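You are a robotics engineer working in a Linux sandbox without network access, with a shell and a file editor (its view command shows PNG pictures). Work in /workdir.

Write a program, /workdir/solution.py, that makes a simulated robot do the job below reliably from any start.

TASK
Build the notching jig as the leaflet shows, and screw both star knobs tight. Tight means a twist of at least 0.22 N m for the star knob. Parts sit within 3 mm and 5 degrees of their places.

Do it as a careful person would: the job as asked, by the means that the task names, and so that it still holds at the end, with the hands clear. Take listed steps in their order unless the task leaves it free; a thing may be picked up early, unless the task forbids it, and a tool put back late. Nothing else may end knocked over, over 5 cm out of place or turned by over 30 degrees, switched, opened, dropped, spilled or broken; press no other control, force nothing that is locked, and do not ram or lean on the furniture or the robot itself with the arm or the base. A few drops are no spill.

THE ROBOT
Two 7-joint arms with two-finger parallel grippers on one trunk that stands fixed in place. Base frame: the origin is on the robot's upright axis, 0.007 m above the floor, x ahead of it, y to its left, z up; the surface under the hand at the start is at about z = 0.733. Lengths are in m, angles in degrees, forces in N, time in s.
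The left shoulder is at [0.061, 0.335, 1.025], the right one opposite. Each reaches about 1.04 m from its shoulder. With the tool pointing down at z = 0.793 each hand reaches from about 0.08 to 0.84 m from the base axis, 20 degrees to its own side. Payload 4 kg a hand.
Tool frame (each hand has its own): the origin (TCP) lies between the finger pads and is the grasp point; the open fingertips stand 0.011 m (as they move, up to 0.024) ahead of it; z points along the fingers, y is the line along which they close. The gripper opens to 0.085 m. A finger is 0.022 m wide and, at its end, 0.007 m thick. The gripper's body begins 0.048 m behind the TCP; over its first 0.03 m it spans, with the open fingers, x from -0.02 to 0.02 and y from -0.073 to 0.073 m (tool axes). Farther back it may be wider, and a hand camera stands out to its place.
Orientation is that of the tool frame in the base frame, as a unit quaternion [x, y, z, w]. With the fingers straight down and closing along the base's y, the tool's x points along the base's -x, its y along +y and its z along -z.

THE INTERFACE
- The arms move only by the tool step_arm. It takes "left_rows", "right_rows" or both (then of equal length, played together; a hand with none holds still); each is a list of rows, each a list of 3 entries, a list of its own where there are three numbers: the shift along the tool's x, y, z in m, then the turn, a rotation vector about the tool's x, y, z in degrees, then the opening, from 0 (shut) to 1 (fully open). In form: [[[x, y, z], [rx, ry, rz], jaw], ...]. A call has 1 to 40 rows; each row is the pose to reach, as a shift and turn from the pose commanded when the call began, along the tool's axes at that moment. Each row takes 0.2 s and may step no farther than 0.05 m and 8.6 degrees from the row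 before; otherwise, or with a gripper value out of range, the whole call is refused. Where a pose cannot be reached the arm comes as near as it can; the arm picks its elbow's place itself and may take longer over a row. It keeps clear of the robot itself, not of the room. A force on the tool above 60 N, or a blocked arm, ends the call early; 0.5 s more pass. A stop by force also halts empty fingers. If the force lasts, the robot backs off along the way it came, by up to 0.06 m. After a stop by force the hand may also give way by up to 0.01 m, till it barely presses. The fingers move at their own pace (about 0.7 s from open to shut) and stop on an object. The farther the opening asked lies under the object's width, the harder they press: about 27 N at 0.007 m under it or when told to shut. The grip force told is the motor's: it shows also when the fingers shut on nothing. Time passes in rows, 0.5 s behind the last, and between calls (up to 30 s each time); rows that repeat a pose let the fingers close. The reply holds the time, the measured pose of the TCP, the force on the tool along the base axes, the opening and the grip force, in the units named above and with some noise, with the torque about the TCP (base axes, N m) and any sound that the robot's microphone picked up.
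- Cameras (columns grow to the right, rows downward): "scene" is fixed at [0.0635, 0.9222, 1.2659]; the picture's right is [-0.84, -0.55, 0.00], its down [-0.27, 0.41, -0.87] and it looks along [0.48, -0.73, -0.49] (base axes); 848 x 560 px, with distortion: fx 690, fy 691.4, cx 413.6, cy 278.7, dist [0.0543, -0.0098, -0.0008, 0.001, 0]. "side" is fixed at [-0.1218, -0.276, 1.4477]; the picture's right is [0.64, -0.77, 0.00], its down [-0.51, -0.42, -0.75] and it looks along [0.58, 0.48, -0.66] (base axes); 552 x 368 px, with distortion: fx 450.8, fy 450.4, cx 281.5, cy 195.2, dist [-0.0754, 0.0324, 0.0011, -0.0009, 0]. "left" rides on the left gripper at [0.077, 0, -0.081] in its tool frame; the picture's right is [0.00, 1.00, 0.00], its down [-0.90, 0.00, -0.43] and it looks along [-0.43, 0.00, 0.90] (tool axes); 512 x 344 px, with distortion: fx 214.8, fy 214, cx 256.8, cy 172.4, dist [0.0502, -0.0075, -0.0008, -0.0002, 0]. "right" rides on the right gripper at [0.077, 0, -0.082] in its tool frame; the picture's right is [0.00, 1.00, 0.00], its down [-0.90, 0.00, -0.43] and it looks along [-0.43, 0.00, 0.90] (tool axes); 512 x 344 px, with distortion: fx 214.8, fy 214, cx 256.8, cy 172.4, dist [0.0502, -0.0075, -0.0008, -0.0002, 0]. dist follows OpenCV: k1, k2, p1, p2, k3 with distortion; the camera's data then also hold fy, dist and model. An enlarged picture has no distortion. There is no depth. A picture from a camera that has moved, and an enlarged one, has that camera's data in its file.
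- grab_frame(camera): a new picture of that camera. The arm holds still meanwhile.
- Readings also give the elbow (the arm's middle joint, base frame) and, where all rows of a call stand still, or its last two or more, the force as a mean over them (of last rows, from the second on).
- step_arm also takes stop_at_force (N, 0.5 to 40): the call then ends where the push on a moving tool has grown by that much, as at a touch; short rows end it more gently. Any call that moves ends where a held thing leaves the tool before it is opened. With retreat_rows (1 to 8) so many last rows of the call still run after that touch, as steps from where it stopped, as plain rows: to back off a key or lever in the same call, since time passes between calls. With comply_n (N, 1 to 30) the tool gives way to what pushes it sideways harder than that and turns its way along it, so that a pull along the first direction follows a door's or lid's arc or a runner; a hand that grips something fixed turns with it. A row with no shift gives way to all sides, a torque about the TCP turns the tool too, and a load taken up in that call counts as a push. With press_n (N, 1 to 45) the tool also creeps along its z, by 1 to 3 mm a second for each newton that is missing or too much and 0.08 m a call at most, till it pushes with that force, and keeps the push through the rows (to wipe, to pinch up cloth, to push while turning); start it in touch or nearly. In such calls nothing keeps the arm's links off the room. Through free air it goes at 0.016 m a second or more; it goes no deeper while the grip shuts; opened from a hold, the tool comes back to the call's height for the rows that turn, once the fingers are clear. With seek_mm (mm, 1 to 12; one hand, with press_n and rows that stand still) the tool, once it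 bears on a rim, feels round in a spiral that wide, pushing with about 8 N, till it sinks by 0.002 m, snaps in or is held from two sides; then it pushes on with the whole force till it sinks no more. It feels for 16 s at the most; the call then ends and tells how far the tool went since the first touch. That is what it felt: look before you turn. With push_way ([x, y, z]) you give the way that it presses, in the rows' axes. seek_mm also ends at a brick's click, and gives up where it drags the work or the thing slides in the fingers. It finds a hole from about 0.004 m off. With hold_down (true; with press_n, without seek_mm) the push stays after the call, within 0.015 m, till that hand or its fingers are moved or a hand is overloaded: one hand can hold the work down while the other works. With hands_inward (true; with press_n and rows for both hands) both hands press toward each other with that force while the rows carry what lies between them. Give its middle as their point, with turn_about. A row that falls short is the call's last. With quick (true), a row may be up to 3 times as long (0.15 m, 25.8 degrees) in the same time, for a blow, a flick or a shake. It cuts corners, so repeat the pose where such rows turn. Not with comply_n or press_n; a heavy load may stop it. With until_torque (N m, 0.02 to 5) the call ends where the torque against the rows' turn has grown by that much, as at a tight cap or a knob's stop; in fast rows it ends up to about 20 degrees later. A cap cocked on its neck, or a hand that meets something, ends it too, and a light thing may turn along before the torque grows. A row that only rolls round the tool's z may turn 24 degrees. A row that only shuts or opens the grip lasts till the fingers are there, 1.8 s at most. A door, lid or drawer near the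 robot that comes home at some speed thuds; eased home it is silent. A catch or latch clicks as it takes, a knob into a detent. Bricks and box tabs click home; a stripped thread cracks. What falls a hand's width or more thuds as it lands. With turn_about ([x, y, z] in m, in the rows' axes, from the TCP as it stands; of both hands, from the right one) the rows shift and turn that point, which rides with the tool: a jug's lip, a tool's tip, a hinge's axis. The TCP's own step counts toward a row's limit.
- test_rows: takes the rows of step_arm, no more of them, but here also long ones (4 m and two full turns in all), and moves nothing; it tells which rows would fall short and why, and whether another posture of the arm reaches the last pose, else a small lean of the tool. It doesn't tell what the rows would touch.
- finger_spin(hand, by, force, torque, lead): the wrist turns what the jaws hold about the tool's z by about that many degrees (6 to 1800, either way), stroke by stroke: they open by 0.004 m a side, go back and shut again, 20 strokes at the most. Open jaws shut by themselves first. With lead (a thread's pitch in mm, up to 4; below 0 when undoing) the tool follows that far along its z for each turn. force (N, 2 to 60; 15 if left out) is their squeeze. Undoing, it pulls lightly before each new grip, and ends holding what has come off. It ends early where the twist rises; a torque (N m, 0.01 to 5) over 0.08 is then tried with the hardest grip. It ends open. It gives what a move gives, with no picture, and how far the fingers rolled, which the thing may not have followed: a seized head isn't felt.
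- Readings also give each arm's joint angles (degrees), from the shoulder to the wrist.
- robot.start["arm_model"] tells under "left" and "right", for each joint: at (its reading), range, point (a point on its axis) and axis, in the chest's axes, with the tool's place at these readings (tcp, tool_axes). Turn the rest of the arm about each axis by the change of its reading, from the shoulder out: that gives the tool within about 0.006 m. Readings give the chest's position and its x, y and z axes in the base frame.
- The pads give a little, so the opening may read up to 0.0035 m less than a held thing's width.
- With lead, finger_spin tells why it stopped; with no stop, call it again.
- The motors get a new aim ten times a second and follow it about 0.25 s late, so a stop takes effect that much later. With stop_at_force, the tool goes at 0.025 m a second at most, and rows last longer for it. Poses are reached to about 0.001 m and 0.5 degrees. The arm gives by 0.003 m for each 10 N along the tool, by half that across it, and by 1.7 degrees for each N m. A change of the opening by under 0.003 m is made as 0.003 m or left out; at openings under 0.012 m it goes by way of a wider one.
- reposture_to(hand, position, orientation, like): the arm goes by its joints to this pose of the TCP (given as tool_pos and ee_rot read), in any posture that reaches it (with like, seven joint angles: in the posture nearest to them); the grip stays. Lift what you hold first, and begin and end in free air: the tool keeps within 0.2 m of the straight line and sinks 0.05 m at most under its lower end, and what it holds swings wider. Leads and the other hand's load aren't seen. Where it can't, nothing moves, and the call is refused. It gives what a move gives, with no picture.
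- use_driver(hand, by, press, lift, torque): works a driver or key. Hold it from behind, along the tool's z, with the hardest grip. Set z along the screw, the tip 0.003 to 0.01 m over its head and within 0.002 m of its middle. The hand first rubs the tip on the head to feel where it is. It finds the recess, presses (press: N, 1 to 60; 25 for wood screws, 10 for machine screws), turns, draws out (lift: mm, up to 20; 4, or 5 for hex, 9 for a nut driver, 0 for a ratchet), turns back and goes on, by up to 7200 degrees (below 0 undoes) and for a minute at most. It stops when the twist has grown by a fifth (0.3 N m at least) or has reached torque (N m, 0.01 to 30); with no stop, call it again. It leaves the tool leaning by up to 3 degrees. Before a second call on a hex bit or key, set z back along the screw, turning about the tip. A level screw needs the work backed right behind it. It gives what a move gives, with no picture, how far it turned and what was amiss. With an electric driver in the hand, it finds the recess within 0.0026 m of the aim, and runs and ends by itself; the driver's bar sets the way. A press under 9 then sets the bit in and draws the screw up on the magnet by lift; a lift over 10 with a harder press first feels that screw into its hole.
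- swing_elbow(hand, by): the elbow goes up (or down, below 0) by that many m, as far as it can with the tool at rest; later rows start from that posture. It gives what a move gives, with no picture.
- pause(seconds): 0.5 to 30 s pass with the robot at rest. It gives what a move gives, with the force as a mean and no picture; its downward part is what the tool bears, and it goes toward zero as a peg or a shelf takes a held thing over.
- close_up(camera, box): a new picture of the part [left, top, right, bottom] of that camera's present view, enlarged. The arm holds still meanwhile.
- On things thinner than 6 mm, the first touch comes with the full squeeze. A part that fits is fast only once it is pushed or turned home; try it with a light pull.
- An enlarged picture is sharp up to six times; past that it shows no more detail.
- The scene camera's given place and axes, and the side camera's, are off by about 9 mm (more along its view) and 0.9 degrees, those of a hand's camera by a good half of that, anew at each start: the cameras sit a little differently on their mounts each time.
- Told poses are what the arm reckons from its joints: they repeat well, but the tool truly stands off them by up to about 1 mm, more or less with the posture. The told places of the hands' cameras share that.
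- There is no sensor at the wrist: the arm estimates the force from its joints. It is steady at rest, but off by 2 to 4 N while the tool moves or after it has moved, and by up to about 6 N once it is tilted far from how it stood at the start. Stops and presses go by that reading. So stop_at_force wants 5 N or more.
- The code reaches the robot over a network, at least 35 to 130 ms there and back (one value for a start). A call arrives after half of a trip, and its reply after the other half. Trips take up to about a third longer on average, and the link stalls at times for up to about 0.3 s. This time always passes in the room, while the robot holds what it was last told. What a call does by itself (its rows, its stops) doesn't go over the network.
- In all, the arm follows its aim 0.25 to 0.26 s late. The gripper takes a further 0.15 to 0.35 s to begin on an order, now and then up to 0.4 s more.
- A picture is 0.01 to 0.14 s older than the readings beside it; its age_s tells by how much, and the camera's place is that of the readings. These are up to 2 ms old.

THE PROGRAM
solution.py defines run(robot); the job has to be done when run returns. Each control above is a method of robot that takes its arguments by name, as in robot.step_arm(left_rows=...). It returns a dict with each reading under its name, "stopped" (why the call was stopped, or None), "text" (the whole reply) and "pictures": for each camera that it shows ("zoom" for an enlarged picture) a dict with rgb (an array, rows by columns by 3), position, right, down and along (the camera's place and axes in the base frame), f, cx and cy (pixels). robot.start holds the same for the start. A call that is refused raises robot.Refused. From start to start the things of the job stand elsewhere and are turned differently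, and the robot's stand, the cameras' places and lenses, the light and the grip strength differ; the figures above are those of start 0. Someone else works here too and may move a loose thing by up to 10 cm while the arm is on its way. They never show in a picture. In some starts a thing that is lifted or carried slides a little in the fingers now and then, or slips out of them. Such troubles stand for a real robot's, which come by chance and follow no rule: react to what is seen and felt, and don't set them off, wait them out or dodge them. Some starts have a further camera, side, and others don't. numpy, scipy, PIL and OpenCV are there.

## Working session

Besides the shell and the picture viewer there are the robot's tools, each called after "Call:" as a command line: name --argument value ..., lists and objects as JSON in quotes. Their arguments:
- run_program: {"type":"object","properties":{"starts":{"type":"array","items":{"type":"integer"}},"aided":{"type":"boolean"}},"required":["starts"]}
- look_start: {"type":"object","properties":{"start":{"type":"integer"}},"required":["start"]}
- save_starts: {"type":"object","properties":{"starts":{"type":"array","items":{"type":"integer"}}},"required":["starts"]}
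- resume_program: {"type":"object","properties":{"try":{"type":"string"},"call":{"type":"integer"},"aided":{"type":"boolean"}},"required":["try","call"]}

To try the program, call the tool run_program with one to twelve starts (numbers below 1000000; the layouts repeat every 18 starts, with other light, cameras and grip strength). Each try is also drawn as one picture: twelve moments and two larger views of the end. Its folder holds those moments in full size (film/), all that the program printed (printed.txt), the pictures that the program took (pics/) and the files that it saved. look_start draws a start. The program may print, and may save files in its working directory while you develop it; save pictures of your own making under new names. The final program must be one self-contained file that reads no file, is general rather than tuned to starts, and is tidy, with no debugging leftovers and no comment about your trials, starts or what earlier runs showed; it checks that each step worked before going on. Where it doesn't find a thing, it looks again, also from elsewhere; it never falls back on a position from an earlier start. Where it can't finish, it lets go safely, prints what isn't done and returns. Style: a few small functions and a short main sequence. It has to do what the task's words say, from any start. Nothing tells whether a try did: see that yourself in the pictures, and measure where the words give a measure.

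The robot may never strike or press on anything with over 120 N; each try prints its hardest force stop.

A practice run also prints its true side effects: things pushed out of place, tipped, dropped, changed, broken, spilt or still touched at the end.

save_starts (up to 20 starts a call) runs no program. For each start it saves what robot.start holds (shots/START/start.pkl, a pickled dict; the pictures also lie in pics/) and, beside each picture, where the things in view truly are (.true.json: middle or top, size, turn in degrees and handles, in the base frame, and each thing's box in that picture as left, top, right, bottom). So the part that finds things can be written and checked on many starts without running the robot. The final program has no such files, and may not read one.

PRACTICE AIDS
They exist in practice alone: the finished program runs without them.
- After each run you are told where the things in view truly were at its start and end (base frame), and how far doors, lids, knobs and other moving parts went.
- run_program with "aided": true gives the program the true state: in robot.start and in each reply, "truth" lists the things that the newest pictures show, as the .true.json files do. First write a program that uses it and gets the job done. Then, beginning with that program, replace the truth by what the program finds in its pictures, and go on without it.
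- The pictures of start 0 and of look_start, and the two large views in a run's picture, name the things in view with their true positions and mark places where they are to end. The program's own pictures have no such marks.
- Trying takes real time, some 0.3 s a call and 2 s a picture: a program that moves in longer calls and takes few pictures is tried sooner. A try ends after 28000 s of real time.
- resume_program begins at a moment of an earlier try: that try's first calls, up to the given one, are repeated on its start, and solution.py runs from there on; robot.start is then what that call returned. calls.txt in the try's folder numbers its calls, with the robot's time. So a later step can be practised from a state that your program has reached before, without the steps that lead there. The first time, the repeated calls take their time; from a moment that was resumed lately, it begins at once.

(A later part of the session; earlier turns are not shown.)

```bash
cd /workdir; cat dev/src/a_geometry.py dev/src/b_shapes.py; cat dev/rv.py
```

```text
"""Builds the notching jig in the leaflet's order and tightens its star knobs.

The parts are found by their outlines on the blue table and measured by fitting their edges in
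the hand cameras' pictures. Poses are 4 x 4 matrices in the base frame; all lengths are in mm.
"""
import itertools
from collections import namedtuple
from contextlib import suppress
from functools import lru_cache
from operator import itemgetter

import cv2
import numpy as np
from numpy.linalg import inv, norm
from scipy.spatial import ConvexHull
from scipy.spatial.distance import cdist
from scipy.spatial.transform import Rotation

UP = np.array([0.0, 0.0, 1.0])
FIRST = itemgetter(0)
TABLE_COLOUR = np.array([72.0, 92.0, 112.0])
CELL = 2
GRID = np.dstack(np.mgrid[120:1040:CELL, -480:800:CELL])  # where the parts are looked for
LEANS = range(-40, 41, 10)  # degrees by which a hand may lean on a part
NUDGES = sorted(itertools.product((0, 1.6, -1.6), repeat=3), key=norm)[:11]  # lengthwise, and of either end
CARRY_HEIGHT = 108  # above the table
LEAD = 1.25  # of the studs' thread
STROKE = 144  # degrees that a knob is turned with one grip
TIGHT = 0.22  # N m
ATTEMPTS = 10  # at any one step
SURE = 0.72  # share of a part's edges that has to show to leave no doubt

# Tones: the least and the most blueness, redness and brightness (the table's is about 0.8).
ANY = (-1.0, -1.0, 0.0), (1.0, 1.0, 99.0)
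PALE = (-1.0, -1.0, 0.85), (0.08, 0.2, 99.0)
YELLOW = (-1.0, -1.0, 0.6), (-0.21, 0.2, 99.0)
GREY = (-0.14, -1.0, 0.6), (0.1, 0.04, 99.0)
DARK = (-1.0, -1.0, 0.0), (0.11, 0.27, 1.05)
RED = (-1.0, 0.27, 0.0), (0.0, 1.0, 99.0)


class Trouble(Exception):
    """A step did not work out."""


# ---------------------------------------------------------------- poses

def pose(shift=(0, 0, 0), turn=(0, 0, 0)):
    """The pose with this shift and this rotation vector (degrees)."""
    T = np.eye(4)
    T[:3, :3] = cv2.Rodrigues(np.radians(np.array(turn, float)))[0]
    T[:3, 3] = shift
    return T


def at(x=0, y=0, z=0, yaw=0):
    return pose((x, y, z), (0, 0, yaw))


def offset(A, B):
    """Shift and rotation vector that lead from A to B, along A's axes."""
    T = inv(A) @ B
    return np.r_[T[:3, 3], Rotation.from_matrix(T[:3, :3]).as_rotvec(degrees=True)]


def apply(T, points):
    return np.asarray(points, float) @ T[:3, :3].T + T[:3, 3]


def wrap(angle, period=360):
    return (angle + period / 2) % period - period / 2


def bearing(v):
    return np.degrees(np.arctan2(v[1], v[0]))


def unit(v):
    return v / np.maximum(norm(v, axis=-1, keepdims=True), 1e-9)


# ---------------------------------------------------------------- shapes

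class Shape:
    """Convex solids, with points and tangents along the edges that show in a picture."""

    def __init__(self):
        self.solids, self.corners, self.posts = [], [], []
        self.edges = np.zeros((0, 6))

    def solid(self, corners):
        self.corners.append(np.array(list(corners), float))
        self.solids.append(np.unique(ConvexHull(self.corners[-1]).equations.round(5), axis=0))
        return self

    def line(self, *points):
        for a, b in zip(np.array(points, float), np.array(points[1:], float)):
            n = int(norm(b - a) / 0.713) + 1
            along = a + np.outer((np.arange(n) + 0.5) / n, b - a)
            self.edges = np.r_[self.edges, np.c_[along, np.tile(unit(b - a), (n, 1))]]
        return self

    def loop(self, *points):
        return self.line(*points, points[0])

    def ring(self, x, y, z, r):
        return self.loop(*circle(x, y, z, r, 48))

    def post(self, x, y, z0, z1, r):
        self.posts.append((x, y, z0, z1, r))
        return self.solid(np.r_[circle(x, y, z0, r, 10), circle(x, y, z1, r, 10)])

    def block(self, xs, ys, zs):
        return self.solid(itertools.product(xs, ys, zs))

    def profile(self, outline, width):
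        """The edges of an outline in x and z that is drawn out along y."""
        for y in (-width / 2, width / 2):
            self.loop(*[(x, y, z) for x, z in outline])
        ways = unit(np.roll(outline, -1, axis=0) - np.array(outline, float))
        for (x, z), before, after in zip(outline, np.roll(ways, 1, axis=0), ways):
            if before @ after < 0.87:
                self.line((x, -width / 2, z), (x, width / 2, z))
        return self

    def edges_from(self, eye):
        """All edges, with the flanks of the posts as this eye sees them."""
        edges = [self.edges]
        for x, y, z0, z1, r in self.posts:
            way = eye[:2] - (x, y)
            spread = np.arccos(min(1, r / norm(way)))
            for a in np.radians(bearing(way)) + np.array([-spread, spread]):
                edges.append([(x + r * np.cos(a), y + r * np.sin(a), z, 0, 0, 1)
                              for z in np.linspace(z0, z1, int((z1 - z0) / 0.713) + 1)])
        return np.vstack(edges)

    def hides(self, points, eye):
        """Which points cannot be seen from the eye (all in the shape's own frame)."""
        hidden = np.zeros(len(points), bool)
        rays = unit(eye - points)
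        for planes in self.solids:
            rate = rays @ planes[:, :3].T + 1e-9
            meets = -(points @ planes[:, :3].T + planes[:, 3]) / rate
            enters = np.where(rate < 0, meets, 0).max(axis=1).clip(0)
            hidden |= np.where(rate > 0, meets, np.inf).min(axis=1) - enters > 0.7
        return hidden

    def distance(self, points):
        """About how far each point lies outside the shape."""
        return np.min([(points @ s[:, :3].T + s[:, 3]).max(axis=1) for s in self.solids], axis=0)


def circle(x, y, z, r, n):
    a = np.arange(n) * 2 * np.pi / n
    return np.c_[x + r * np.cos(a), y + r * np.sin(a), np.full(n, z)]


def slab(length, width, z0, z1):
    x, y = length / 2, width / 2
    return Shape().profile([(-x, z0), (x, z0), (x, z1), (-x, z1)], width).block((-x, x), (-y, y), (z0, z1))


def hump(half, foot, top):
    side = [(half, foot), (22, foot + 0.8 * (top - foot)), (10, top)]
    return side + [(-x, z) for x, z in side[::-1]]


def deck_shape():
    shape = slab(300, 170, 8, 20).loop((48.7, 27.5, 20), (55.3, 27.5, 20), (55.3, 68.5, 20), (48.7, 68.5, 20))
    for side in (-1, 1):
        shape.line((0.45 * side, -85, 20), (0.45 * side, 85, 20))
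        shape.post(125 * side, 58, 20, 71.5, 4).ring(125 * side, 58, 73.2, 3)
        shape.post(100 * side, -70, 20, 32.8, 4).ring(100 * side, -70, 20, 4).ring(100 * side, -70, 32.8, 4)
    return shape


def index_shape():
    shape = slab(40, 6, 1, 17).block((-19, 19), (-2, 2), (0, 18))
    for z in (0, 18):
        shape.loop((-19, -2, z), (19, -2, z), (19, 2, z), (-19, 2, z))
    return shape


def fence_shape():
    top, ys = hump(41, 42, 62), (-10, 10)
    outline = [(-150, 0), (48, 0), (48, 12.6), (56, 12.6), (56, 0), (150, 0), (150, 42), *top,
               (-52.5, 42), (-52.5, 34), (-83.5, 34), (-83.5, 42), (-150, 42)]
    shape = Shape().profile(outline, 20).ring(-125, 0, 42, 4.5).ring(125, 0, 42, 4.5)
    shape.block((-150, -83.5), ys, (0, 42)).block((-84, -52), ys, (0, 34)).block((-52.5, 150), ys, (0, 42))
    return shape.solid((x, y, z) for x, z in top for y in ys)


def bridge_shape():
    top, ys = hump(40, 24, 38), (-9, 9)
    shape = Shape().profile([(-150, 0), (150, 0), (150, 24), *top, (-150, 24)], 18)
    shape.ring(-100, 0, 24, 4.25).ring(100, 0, 24, 4.25).block((-150, 150), ys, (0, 24))
    return shape.solid((x, y, z) for x, z in top for y in ys)


def stop_shape():
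    side, ys = [(10.4, 30.2), (10.4, 0.3), (20.2, 0.3), (20.2, 47.7)], (-14.7, 14.7)
    shape = Shape().profile(side + [(-x, z) for x, z in side[::-1]], 29.4).block((-20.2, 20.2), ys, (30.2, 47.7))
    return shape.block((-20.2, -10.4), ys, (0.3, 47.7)).block((10.4, 20.2), ys, (0.3, 47.7))


def washer_shape():
    return Shape().post(0, 0, 0, 3, 12).ring(0, 0, 0, 12).ring(0, 0, 3, 12).ring(0, 0, 3, 4.3)


def knob_shape():
    shape = Shape().post(0, 0, 0, 13, 9.1).ring(0, 0, 0, 9.1).ring(0, 0, 25.4, 6)
    rims = [circle(0, 0, z, 17 + 2.85 * np.cos(np.arange(50) * np.pi / 5), 50) for z in (13.2, 24.7)]
    for lobe in range(0, 50, 10):
        shape.solid(rim[(lobe + k) % 50] for rim in rims for k in (-5, -1, 0, 1, 5, 25))
    return shape.loop(*rims[0]).loop(*rims[1])


def holder_shape():
    shape = slab(160, 80, 0, 14).loop((51, -21, 14), (59, -21, 14), (59, 21, 14), (51, 21, 14))
    return shape.post(-52, 0, 14, 24, 8).post(2, 0, 14, 24, 8)


def leaflet_shape():
    """The leaflet on its stand, leaning back along y."""
    shape = Shape().loop((-210, -96, 0), (210, -96, 0), (210, 38, 265), (-210, 38, 265))
    return shape.solid((x, y, z) for x in (-210, 210) for y, z in ((-96, 0), (96, 0), (38, 265)))


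def fingertips(opening):
    """How far the fingertips stand ahead of the TCP."""
    return np.sqrt(57.15 ** 2 - (opening / 2 - 6) ** 2) - 33.15


def gripper_shape(opening):
    shape, y, z = Shape(), opening / 2, fingertips(opening)
    for side in (-1, 1):
        shape.block((-11.5, 11.5), (side * (y - 0.5), side * (y + 8.5)), (z - 40, z + 0.3))
        shape.solid((x, side * (y + out), z - back) for x in (-9, 9) for out, back in ((5, 2), (15, 12), (18, 45), (5, 45)))
        knuckle = [(y - 1, z - 39), (y + 22, z - 39), (y + 34, z - 52), (73, -66), (50, -90), (5, -90)]
        shape.solid((x, side * out, along) for x in (-21, 21) for out, along in knuckle)
    return shape.solid((side * x, y, z) for side in (-1, 1) for x, z in ((11, -48), (24, -55), (24, -90)) for y in (-40, 40))


@lru_cache
def hand_shape(opening):
    """The gripper with its camera and the wrist."""
    return gripper_shape(opening).block((55, 110), (-24, 24), (-115, -66)).block((-70, 100), (-48, 48), (-310, -100))


@lru_cache
def hand_points(opening):
    """Points all over a hand, to judge the room that it needs."""
    spans = [np.linspace(a, b, 5) for corners in hand_shape(opening).corners for a, b in itertools.combinations(corners, 2)]
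    return np.unique(np.vstack(spans).round(2), axis=0)


"""rv.py: views of a recorded run with its calibrated mounts (cached), using the current src."""
import sys; sys.path.insert(0,'/workdir/dev')
from replay import *
import vis, cv2, itertools, time
np.set_printoptions(precision=2,suppress=True,linewidth=200)
S=load()
def state(n):
    run,recs=records(n); f='/tmp/state_%s.pkl'%n
    if not os.path.exists(f):
        O=load(run+'/solution.py'); R=Fake(recs); cwd=os.getcwd(); os.chdir('/tmp/rp')
        job=O.Job(R); job.recover(); job.take_stock(); os.chdir(cwd)
        pickle.dump(dict(table=job.table,mounts=[h.mount.T for h in job.hands],parts=[p.T for p in (job.deck,job.holder,job.leaflet,*job.steps)]),open(f,'wb'))
    st=pickle.load(open(f,'rb')); job=S.Job(Fake(recs)); job.table=st['table']; job.calibrated=True
    for h,m in zip(job.hands,st['mounts']): h.mount.T=m
    for p,T in zip((job.deck,job.holder,job.leaflet,*job.steps),st['parts']): p.T=T
    def view(i):
        name,kw,r=recs[i]; h=job.hands[kw['camera']=='right']; p=r['pictures']['zoom']
        w=[x[2] for x in recs[:i+1] if h.side+'_gripper_width' in x[2]][-1][h.side+'_gripper_width']*1000
        return S.View(p,S.Body(S.camera_pose(p)@np.linalg.inv(h.told_mount),S.gripper_shape(w)),h.mount)
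    return job,recs,view
```

```bash
cd /workdir; sed -n 330,778p dev/src/f_job.py; cat dev/src/g_main.py
```

```text
        hand.load = None
        hand.jaws(min(max(hand.width + 10, 16), 85))
        hand.rise(40)

    def set_down(self, hand, place):
        part = hand.load
        self.fly(hand, self.lifted(place) @ inv(part.local))
        self.measure_load(hand)
        hand.move(at(z=30) @ place @ inv(part.local))
        hand.lower(part.T[2, 3] - place[2, 3] + 0.5, 3)
        self.let_go(hand)
        part.T = place
        self.rise_clear(hand)

    def rise_clear(self, hand):
        hand.rise(max(self.table + CARRY_HEIGHT + 24 - hand.T[2, 3], 1))

    def check_seat(self, hand, part):
        """Looks whether the part that was let go sits where it belongs."""
        rise = offset(part.home, part.T)[2] if part in self.knobs else 0
        turn = offset(part.home, part.T)[5] if part in self.knobs else 0
        views = hand.look(None, part.corners)
        self.measure_base(hand, part, 4, views)
        guesses = [part.home @ at(z=rise, yaw=turn)] + [part.T] * part.long
        share, part.T = best_of(self.tried(part, views, guesses, 2))
        if share < 0.55 or not part.engaged(rise + 2):
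            raise Trouble(f"the {part.name} does not sit in its place")

    def way_out(self, part):
        """The shift that takes a part into the open, not far from the deck."""
        outline, options = apply(part.T, part.shape.edges[::10, :3]) + 11 * UP, []
        around = np.vstack([outline + aside for aside in circle(0, 0, 0, 20, 8)])
        for shift in (*circle(0, 0, 0, 35, 16), *circle(0, 0, 0, 60, 16)):
            cost = self.crowding(around + shift, part) + sum(self.crowding(outline + k / 4 * shift, part) for k in (1, 2, 3, 4))
            end = part.T[:3, 3] + shift
            options.append((cost + norm(end - self.deck.T[:3, 3]) / 100 + max(abs(end[0] - 500) - 170, 0) / 10, shift))
        return min(options, key=FIRST)[1]

    def drag(self, part):
        """Draws a part that cannot be gripped where it lies into the open, under the fingertips."""
        shift, line = self.way_out(part), apply(part.T, (0, 0, part.waist)) + np.outer(np.arange(50), UP)
        spot = line[part.shape.distance(apply(inv(part.T), line)) < 1][-1]
        for spots in ([spot], circle(*spot, 9, 8)):
            cost, hand, T = min(((cost + self.tightness(T, 0, part), hand, T) for hand in self.hands
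                                 for cost, T in hand.pressings(spots)), key=FIRST, default=(np.inf, None, None))
            if cost < 100:
                break
        else:
            raise Trouble(f"there is no way to handle the {part.name}")
        self.take_turn(hand)
        self.touch(hand, T)
        hand.press(shift, press_n=8)
        self.rise_clear(hand)
        self.park(hand)
        part.T = at(*shift) @ part.T
        self.find(part, self.survey())

    def plan_relays(self, part, rest):
        """The plans that put a small part on the deck in this posture, each with its place; the best first."""
        places = [self.deck.T @ at(x, -15, 20, yaw) @ rest for x in (-50, 15) for yaw in range(0, 360, 40)]
        options = [(self.plan(part, place, part.slanted_holds(place)), place) for place in places]
        return sorted([(plan.cost, plan, place @ plan.there) for plan, place in options if plan.cost < 100], key=FIRST)

    def relay(self, part):
        """Puts a small part on the deck, where both hands get at it: upright, or so that it can be stood up next."""
        start, (standing, *lying) = part.T, part.rests()
        options = self.plan_relays(part, standing)
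        for cost, plan, part.T in [] if options else [option for rest in lying for option in self.plan_relays(part, rest)[:12]]:
            options += [(cost + onward[0], plan, part.T) for onward in self.plan_relays(part, standing)[:1]]
        part.T = start
        if options:
            _, plan, place = min(options, key=FIRST)
            self.set_down(self.pick(part, plan), place)
        else:
            self.drag(part)

    def plan_passing(self, part, giver, taker):
        """Its cost, the giver's plan, where the hands meet, the taker's hold and where it puts the part."""
        side = np.sign(part.T[2, 1])
        meeting = at(500, 0, self.table + 180, 180 * (side != giver.sign)) @ pose(turn=(45 * side, 0, 0))
        lift = min((Plan(cost + sum(giver.strain(T @ tool) for T in (part.T, self.lifted(part.T), meeting))
                         + self.tightness(part.T @ tool, width + 12, part), giver, tool, tool, width, at(), at())
                    for tool, width, cost in part.side_holds()), key=FIRST)
        tool, width, _ = min(part.holds([0]), key=lambda hold: taker.strain(meeting @ hold[0]))
        places = [at(x, y, self.table, yaw) for x in (350, 420, 490) for y in range(-150, 250, 50) for yaw in range(0, 360, 30)]
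        cost, place = min(((self.crowding(apply(T @ at(z=11), part.shape.edges[::10, :3]), part) + taker.strain(T @ tool)
                            + self.best_turn(giver, part, T, tool, width)[0] + norm((T - part.home)[:3, 3]) / 200, T)
                           for T in [*places, self.deck.T @ at(0, -15, 20), self.deck.T @ at(0, -15, 20, 180)]), key=FIRST)
        return lift.cost + cost, lift, meeting, taker, tool, place

    def pass_over(self, part):
        """Stands up a long part that lies on its side, by passing it from one hand to the other."""
        plans = [self.plan_passing(part, *hands) for hands in (self.hands, self.hands[::-1])]
        _, lift, meeting, taker, tool, place = min(plans, key=FIRST)
        if lift.cost > 100:
            self.drag(part)
            return
        giver = self.pick(part, lift)
        giver.rise(70)
        self.fly(giver, meeting @ lift.tool)
        self.measure_load(giver)
        taker.opening = 50
        self.fly(taker, part.T @ tool @ at(z=-90))
        self.measure(taker.look(None), part, 6, (5, 5, 5, 1, 3, 3))
        taker.move(part.T @ tool, 10)
        taker.jaws(0)
        giver.load, taker.load, part.source = None, part, place
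        part.attach(taker)
        part.local = inv(tool)
        giver.jaws(lift.width + 25)
        giver.move(giver.T @ at(z=-80), 10)
        self.park(giver)
        self.set_down(taker, place)

    def make_ready(self, part):
        """Stands the part up or moves it, till one hand can take it home. Returns the plan for that."""
        for _ in range(5):
            if part.T is None:
                raise Trouble(f"the {part.name} was not found")
            for x in () if part.fallen else (0, -45, 45, 70) if part.long else (0,):
                plan = self.plan(part, part.home, part.holds([0] if part in self.knobs else LEANS, frame=at(x)))
                if plan.cost < 100:
                    return plan
            (self.relay if not part.long else self.pass_over if part.fallen else self.drag)(part)
        raise Trouble(f"the {part.name} cannot be brought to its place")

    def mount(self, part):
        if part.mounted:
            return
        plan, join = self.make_ready(part), self.start_thread if part in self.knobs else self.insert
        hand = self.pick(part, plan)
        part.seat = part.seat @ plan.there @ at(yaw=STROKE / 2 * (part in self.knobs))
        for _ in range(3):
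            self.present(hand, part)
            if join(hand, part):
                break
        else:
            raise Trouble(f"the {part.name} does not go home")
        self.let_go(hand)
        self.check_seat(hand, part)
        part.attach(part.base)
        self.rise_clear(hand)

    # ---- tightening

    def prop(self, helper, arm):
        """The best pose for pressing the deck down, clear of these points of the other arm."""
        options, points = [], hand_points(0)[::5]
        spots = apply(self.deck.T, [(x, y, 20) for x in (-132, -60, 0, 60, 132) for y in (-45, -10)])
        for cost, T in helper.pressings(spots):
            links = helper.links(T)
            gap = min(cdist(apply(T, points), arm).min(), cdist(links, arm).min() - 50, cdist(links[:, :2], arm[:, :2]).min())
            options.append((cost + max(220 - gap, 0) ** 2 / 1000 + 100 * (gap < 120), T))
        options = [(cost + self.crowding(apply(T, points), self.deck), T) for cost, T in sorted(options, key=FIRST)[:40]]
        return min(options, key=FIRST, default=(np.inf, None))

    def plan_tightening(self, knob):
        """Its cost, the hand that turns the knob with its hold, and the helping hand with its pose."""
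        plans, (tool, width, _) = [], next(knob.holds([0]))
        place = knob.T if knob.mounted else knob.home @ at(z=knob.entry)
        for hand, helper in (self.hands, self.hands[::-1]):
            cost, turn = self.best_turn(hand, knob, place, tool, width)
            extra, prop = self.prop(helper, hand.links(place @ tool)) if cost < 100 else (0, None)
            plans.append((cost + extra, hand, at(1.3) @ tool, width, turn, helper, prop))
        return min(plans, key=FIRST)

    def draw_near(self, *knobs):
        """Slides the deck a little, by its fence, if the stud for a knob is out of easy reach."""
        deck, start, options = self.deck, self.deck.T, []
        for shift in (np.zeros(3), *circle(0, 0, 0, 44, 16)):
            deck.T = at(*shift) @ start
            cost = max(self.plan_tightening(knob)[0] for knob in knobs)
            if cost < 6 and not options:
                return
            points = apply(deck.T, deck.shape.edges[::10, :3])
            options.append((cost + self.crowding(points, deck, *[part for part in self.steps if part.mounted]), shift))
        deck.T, shift = start, at(*min(options, key=FIRST)[1])
        hand = self.grasp(self.fence, self.plan(self.fence, shift @ self.fence.T, self.fence.holds(LEANS)))
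        hand.move(shift @ hand.T, 3)
        deck.T = shift @ start
        self.let_go(hand)
        self.rise_clear(hand)
        self.measure(hand.look(None), deck, 6)

    def tighten(self, knob):
        """One hand presses the deck down while the other screws the knob home."""
        if self.plan_tightening(knob)[0] > 100:
            self.draw_near(knob)
        cost, hand, tool, width, turn, helper, prop = self.plan_tightening(knob)
        if cost > 100:
            raise Trouble("the deck cannot be held for tightening")
        knob.T = knob.T @ turn @ at(yaw=STROKE / 2)
        self.hover(hand, knob, tool, width)
        self.touch(helper, prop)
        helper.press(press_n=14, hold_down=True)
        self.straddle(hand, knob, tool, (3, 3, 3, 0.05, 0.05, 10))
        self.screw(hand, knob, tool)
        self.let_go(hand)
        helper.play([at(z=20) @ helper.T] * 2)
        self.rise_clear(helper)
        self.rise_clear(hand)

    def screw(self, hand, knob, tool):
        """Stroke by stroke, till the knob has run down its thread and takes the twist with a margin."""
        wound = 0
        for stroke in range(30):
            hand.jaws(0)
            start = hand.T
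            stopped = hand.twist(knob.T, STROKE, until_torque=TIGHT + 0.16)
            travel = (knob.turned + hand.rolled(start)) * LEAD / 360
            seated = stopped and travel > knob.entry - 1.3 and offset(knob.home, knob.T)[2] < 2.5
            twist = hand.mean_twist(knob.T, 4) if seated else 0
            hand.jaws(hand.width + 10)
            if seated and twist - hand.mean_twist(knob.T, -4) > TIGHT + 0.1:
                return
            turned = hand.rolled(start)
            back = knob.period * round((wound + turned) / knob.period)
            wound, knob.turned = wound + turned - back, knob.turned + turned
            knob.T = knob.T @ at(z=-turned * LEAD / 360, yaw=back - turned)
            hand.follow(hand.route(knob.T @ tool))
            if stroke % 2 or stopped:
                self.measure_knob(hand, knob)
                hand.move(knob.T @ tool)
        raise Trouble("a star knob does not get tight")

    def measure_knob(self, hand, knob):
        """Finds the knob between the open fingers, however far it has followed them."""
        views, guess, options = hand.look(knob.corners), knob.T, []
        for yaw in (0, 24, -24):
            knob.T = guess @ at(yaw=yaw)
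            options.append((fit(views, [knob], {knob: (3, 3, 1, 0.05, 0.05, 15)}, 3, self.scene) - abs(yaw) / 500, knob.T))
        knob.T = best_of(options)[1]

    # ---- finding things

    def look_down(self, hand, x, y, *regions):
        """Takes the camera over this spot, or as near as the arm reaches, and looks."""
        self.take_turn(hand)
        out = np.array([max(x, 290), y + 70 * hand.sign]) - hand.shoulder[:2]
        place = hand.shoulder[:2] + unit(out) * np.clip(norm(out), 300, 640)
        hand.opening = 85
        hand.follow(hand.route(upright((*place, 1040), 180 + 70 * hand.sign, (0, -8, 0)), pace=45))
        return hand.look(*regions)

    def survey(self):
        """Views of the whole table along a zigzag, which runs the other way each time."""
        self.surveys += 1
        return [view for hand, ys in zip(self.hands, ((520, 400, 280, 160), (-260, -150, -40, 70)))
                for k, y in enumerate(ys) for view in self.look_down(hand, (660, 380)[(k + self.surveys) % 2], y, None)]

    def calibrate(self, hand):
        """Finds how the camera sits on the hand, from views of the deck from several sides."""
        self.take_turn(hand)
        deck, views, options = self.deck, [], []
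        guess, out = deck.T, (deck.T[:3, 3] - hand.shoulder) * (1, 1, 0)
        outward = np.cross(unit(out), UP) * max(norm(out) - 540, 0) / 7.5
        for tip, roll in ((-24, -70), (-24, 70), (24, 70), (24, -70)):
            self.fly(hand, upright(guess[:3, 3], bearing(out) + 180 + roll, outward + tip * unit(out)) @ at(-15, 0, -195))
            views += hand.look(deck.corners)
        free = {deck: (10, 10, 10, 0.15, 0.15, 5), hand.mount: (5, 5, 5, 0.6, 0.6, 0.6)}
        stances = {view.stance: (0.3, 0.3, 0.3, 0.05, 0.05, 0.05) for view in views}
        for yaw in (0, 180):
            deck.T, hand.mount.T = guess @ at(yaw=yaw), hand.told_mount
            fit(views, [deck], free, 12)
            options.append((fit(views, [deck], free, 3), deck.T, hand.mount.T))
        _, deck.T, hand.mount.T = max(options, key=FIRST)
        if fit(views, [deck], {**free, **stances}, 2) < 0.5:
            hand.mount.T = hand.told_mount
            raise Trouble("the deck cannot be made out")
        self.table = deck.T[2, 3]

    def vacant(self, part, T):
        """Whether the part's middle is outside all other things at this pose."""
        return all(body.gap(apply(T, [(0, 0, part.waist)])) >= 0 for body in self.scene if body is not part)

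    def guesses(self, part, views, ground=None, height=0):
        """Poses that suit the part's colour and outline, on the table or on a ground of this height."""
        level, screens = self.table + height, []
        if part.source is not None and not part.long:
            screens = [body for body in self.scene if body not in (part, ground) and body.T[2, 3] > level - 10]
        for rest in part.rests():
            toned, empty = top_view(views, part.tone, level + apply(rest, (0, 0, part.waist))[2], screens)
            toned, by_outline = (toned, 0.5) if part.long else (toned * table_top(empty), 0.2)
            filled = by_outline * (1 - empty) + (1 - by_outline) * toned * (1 - empty / 2)
            maps = (toned, 1 - toned) if ground else (filled, empty)
            places = [place for place in likely_places(*maps, apply(rest, part.outline))
                      if self.vacant(part, place @ at(z=level) @ rest)
                      and (not ground or ground.gap(apply(place, [(0, 0, level)])) < 1 + 150 * part.long)]
            yaws = (0, part.period / 2) if abs(rest[2, 2]) > 0.9 else range(0, 360, 45 if part in self.knobs else 180)
            for place, yaw in itertools.product(places[:4 if part.base else 1], yaws):
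                yield place @ at(z=level, yaw=yaw) @ rest

    def slants(self, part, views):
        """Poses for a long part that lies aslant on the jig, by where its colour hangs in the air."""
        points = np.vstack([np.insert(GRID[top_view(views, part.tone, z)[0] > 0.8], 2, z, axis=1)
                            for z in self.table + np.arange(5, 125, 8)])
        points = points[norm(points - self.deck.T[:3, 3], axis=1) < 450]
        eyes, others = [view.camera[:3, 3] for view in views], set(self.scene) - {part, self.deck}
        clear = np.sum([view.shows(eye + 1.5 * (points - eye), others) for view, eye in zip(views, eyes)], axis=0)
        for T, yaw, x, roll in itertools.product(likely_bars(points[clear > 0]), range(0, part.period, 180),
                                                 range(-80, 81, 20), range(-90, 91, 45)):
            yield T @ at(x, yaw=yaw) @ pose(turn=(roll, 0, 0)) @ at(z=-part.waist)

    def propped(self):
        """Poses for a washer that leans on a side or a corner of the deck or the holder."""
        for ground in (body for body in self.scene if body in (self.deck, self.holder)):
            x, y, _ = ground.outline.max(axis=0)
            for yaw, out, half in ((0, x, y), (90, y, x), (180, x, y), (270, y, x)):
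                for along, turn in [(along, 0) for along in np.arange(-half, half + 1, 8)] + [(half, 30), (half, 60)]:
                    yield ground.T @ at(yaw=yaw) @ at(out, along, yaw=turn) @ pose((5, 0, 11), (0, 58, 0))

    def doubt(self, part, views):
        """How much less an agreement is worth because other things hide the part."""
        points, others = apply(part.T, part.shape.edges[::10, :3]), set(self.scene) - {part}
        hidden = [np.any([body.hides(points, view.camera[:3, 3]) for body in others], axis=0) for view in views]
        return np.mean(hidden) ** 2 / 2

    def tried(self, part, views, guesses, reach=None):
        """The guesses fitted to the views nearest to them, each with its agreement.
        A reach tells that the part is known to be within that distance."""
        options, twins = [], [body for body in self.scene if body.name == part.name and body is not part]
        for part.T in guesses:
            near = sorted(views, key=lambda view: norm(view.camera[:3, 3] - part.T[:3, 3]))[:4]
            share = fit(near, [part], {part: part.leeway}, reach or (12 if part.long else 5), self.scene)
            if all(norm((twin.T - part.T)[:3, 3]) > 20 for twin in twins):
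                options.append((share if reach else share - self.doubt(part, near), part.T))
        return options

    def tried_closely(self, part, views, guesses):
        """Likewise, but each view may be a little off: close-ups are finer than the arm's place is known."""
        options = []
        for _, part.T in self.tried(part, views, guesses):
            share = np.mean([loose_agreement(view, part, self.scene) for view in views])
            options.append((share - self.doubt(part, views), part.T))
        return options

    def find(self, part, views):
        """Finds the part where it was last seen, or else wherever it is now."""
        part.attach(None)
        known = [] if part.T is None else [part.T]
        if part in self.washers and self.holder.T is not None:
            known += [self.holder.T @ at(x, 0, 24) for x in (-52, -2, 2, 52)]
        share, T = best_of(self.tried(part, views, known))
        if share < SURE:
            share, T = self.search(part, views, known)
        part.T = T if share > (0.55 if part.base else 0.25) else None
        if part.source is not None and share > SURE and part.engaged(1.5 + part.entry * (part in self.knobs)):
            part.attach(part.base)

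    def search(self, part, views, known):
        """Searches the table; if that leaves a doubt, also the tops and sides of things, and looks closely."""
        options = self.tried(part, views, [*known, *self.guesses(part, views)])
        share, part.T = best_of(options)
        plain = share > SURE and part.source is None and not part.fallen and part in (self.bridge, self.stop, *self.knobs)
        if plain or not part.base:
            return share, part.T
        grounds = [(self.deck, 20), (self.holder, 14)]
        if self.fence.mounted and not part.long:
            grounds += [(self.fence, 54), (self.fence, 62)]
        tops = [T for ground, height in grounds if ground in self.scene for T in self.guesses(part, views, ground, height)]
        if part.source is not None:
            tops.append(part.home @ at(z=part.entry * (part in self.knobs)))
        best = self.inspect(part, options + self.tried(part, views, tops))
        if best[0] < SURE and part.source is not None and (part.long or part in self.washers):
            return best_of([best, self.search_aslant(part, views)])
        return best

    def search_aslant(self, part, views):
        """Looks round the jig for a long part or a washer that has come to lean on something."""
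        x, y, _ = self.deck.T[:3, 3]
        views = views + [self.look_down(hand, x + shift, y - 40 * hand.sign, None)[0]
                         for hand in self.hands for shift in (-140, 140)]
        options = self.tried(part, views, self.slants(part, views) if part.long else self.propped())
        return self.inspect(part, options) if part.long or best_of(options)[0] < SURE else best_of(options)

    def inspect(self, part, options):
        """Looks closely at the likeliest places, more of them with each survey, and picks the best fit."""
        best = (0, None)
        for _ in range(2 + self.surveys):
            if not options or best[0] > SURE:
                break
            part.T = best_of(options)[1]
            x, y, _ = place = part.T[:3, 3]
            hand = min(self.hands, key=lambda hand: norm(hand.shoulder - place))
            views = [self.look_down(hand, x + shift, y + shift, part.corners)[0] for shift in (-60, 60)]
            near = [T for _, T in sorted(options, key=FIRST) if norm(T[:3, 3] - place) < 60][-8:]
            found = self.tried_closely(part, views, near)
            if best_of(found)[0] < 0.8 and not part.long:
                leaning = self.tried_closely(part, views, [T for level in near for T in part.leanings(level)])
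                found += [(share - 0.1, T) for share, T in leaning if self.vacant(part, T)]
            best = best_of([best, *found])
            options = [option for option in options if norm(option[1][:3, 3] - place) >= 60]
        return best

    def take_stock(self):
        """Looks over the table and finds everything that is not built in yet."""
        views, deck = self.survey(), self.deck.T
        if self.calibrated:
            self.find(self.deck, views)
        else:
            self.deck.T = next(self.guesses(self.deck, views), None)
        if self.deck.T is None:
            self.deck.T = deck
            raise Trouble("the deck was not found")
        if not self.calibrated:
            for hand in self.hands[::-1]:
                self.calibrate(hand)
            self.calibrated = True
        for part in (self.leaflet, self.holder, self.bridge, self.fence, self.stop, *self.knobs, *self.washers, self.index):
            if not part.mounted:
                self.find(part, views)

    # ---- coping with trouble

    def put_back(self, hand):
        """Puts what is held where it came from; a washer goes on the deck."""
        part = hand.load
        if part and not part.engaged(part.entry):
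            self.rise_clear(hand)
            on_deck = at(*apply(self.deck.T, (15, -15, 20)), bearing(part.T[:, 0]))
            self.set_down(hand, on_deck if part in self.washers else part.source)

    def land(self, hand):
        """Lowers what is still held till it rests on something."""
        if hand.load:
            hand.lower(max(hand.load.corners[:, 2].min() - self.table, 1), 3)

    def recover(self):
        """Lets go of everything safely and takes both hands out of the way."""
        low = [hand for hand in self.hands if hand.load or hand.T[2, 3] < self.table + 230]
        for action, hands in ((self.put_back, low), (self.land, low), (self.let_go, low), (self.rise_clear, low),
                              (self.park, self.hands), (Hand.straighten, self.hands)):
            for hand in hands:
                with suppress(Trouble, self.robot.Refused):
                    action(hand)

    def persist(self, step, *arguments):
        """Does the step. After a mishap it lets go, looks the table over again and starts anew."""
        for attempt in range(ATTEMPTS):
            try:
                if attempt or not self.calibrated:
                    self.take_stock()
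                return step(*arguments)
            except (Trouble, self.robot.Refused) as trouble:
                print(f"Trouble: {trouble}")
                self.recover()
        raise Trouble(f"it did not work in {ATTEMPTS} attempts")


def run(robot):
    job = Job(robot)
    job.recover()
    for done, part in enumerate(job.steps):
        try:
            if part is job.washers[0]:
                job.persist(job.draw_near, *job.knobs)
            job.persist(job.mount, part)
            if part in job.knobs:
                job.persist(job.tighten, part)
        except Trouble as trouble:
            print(f"Stopped at the {part.name}: {trouble}. Not done:", ", ".join(rest.name for rest in job.steps[done:]))
            return
    job.recover()
    print("The jig is built and both star knobs are tight.")
```

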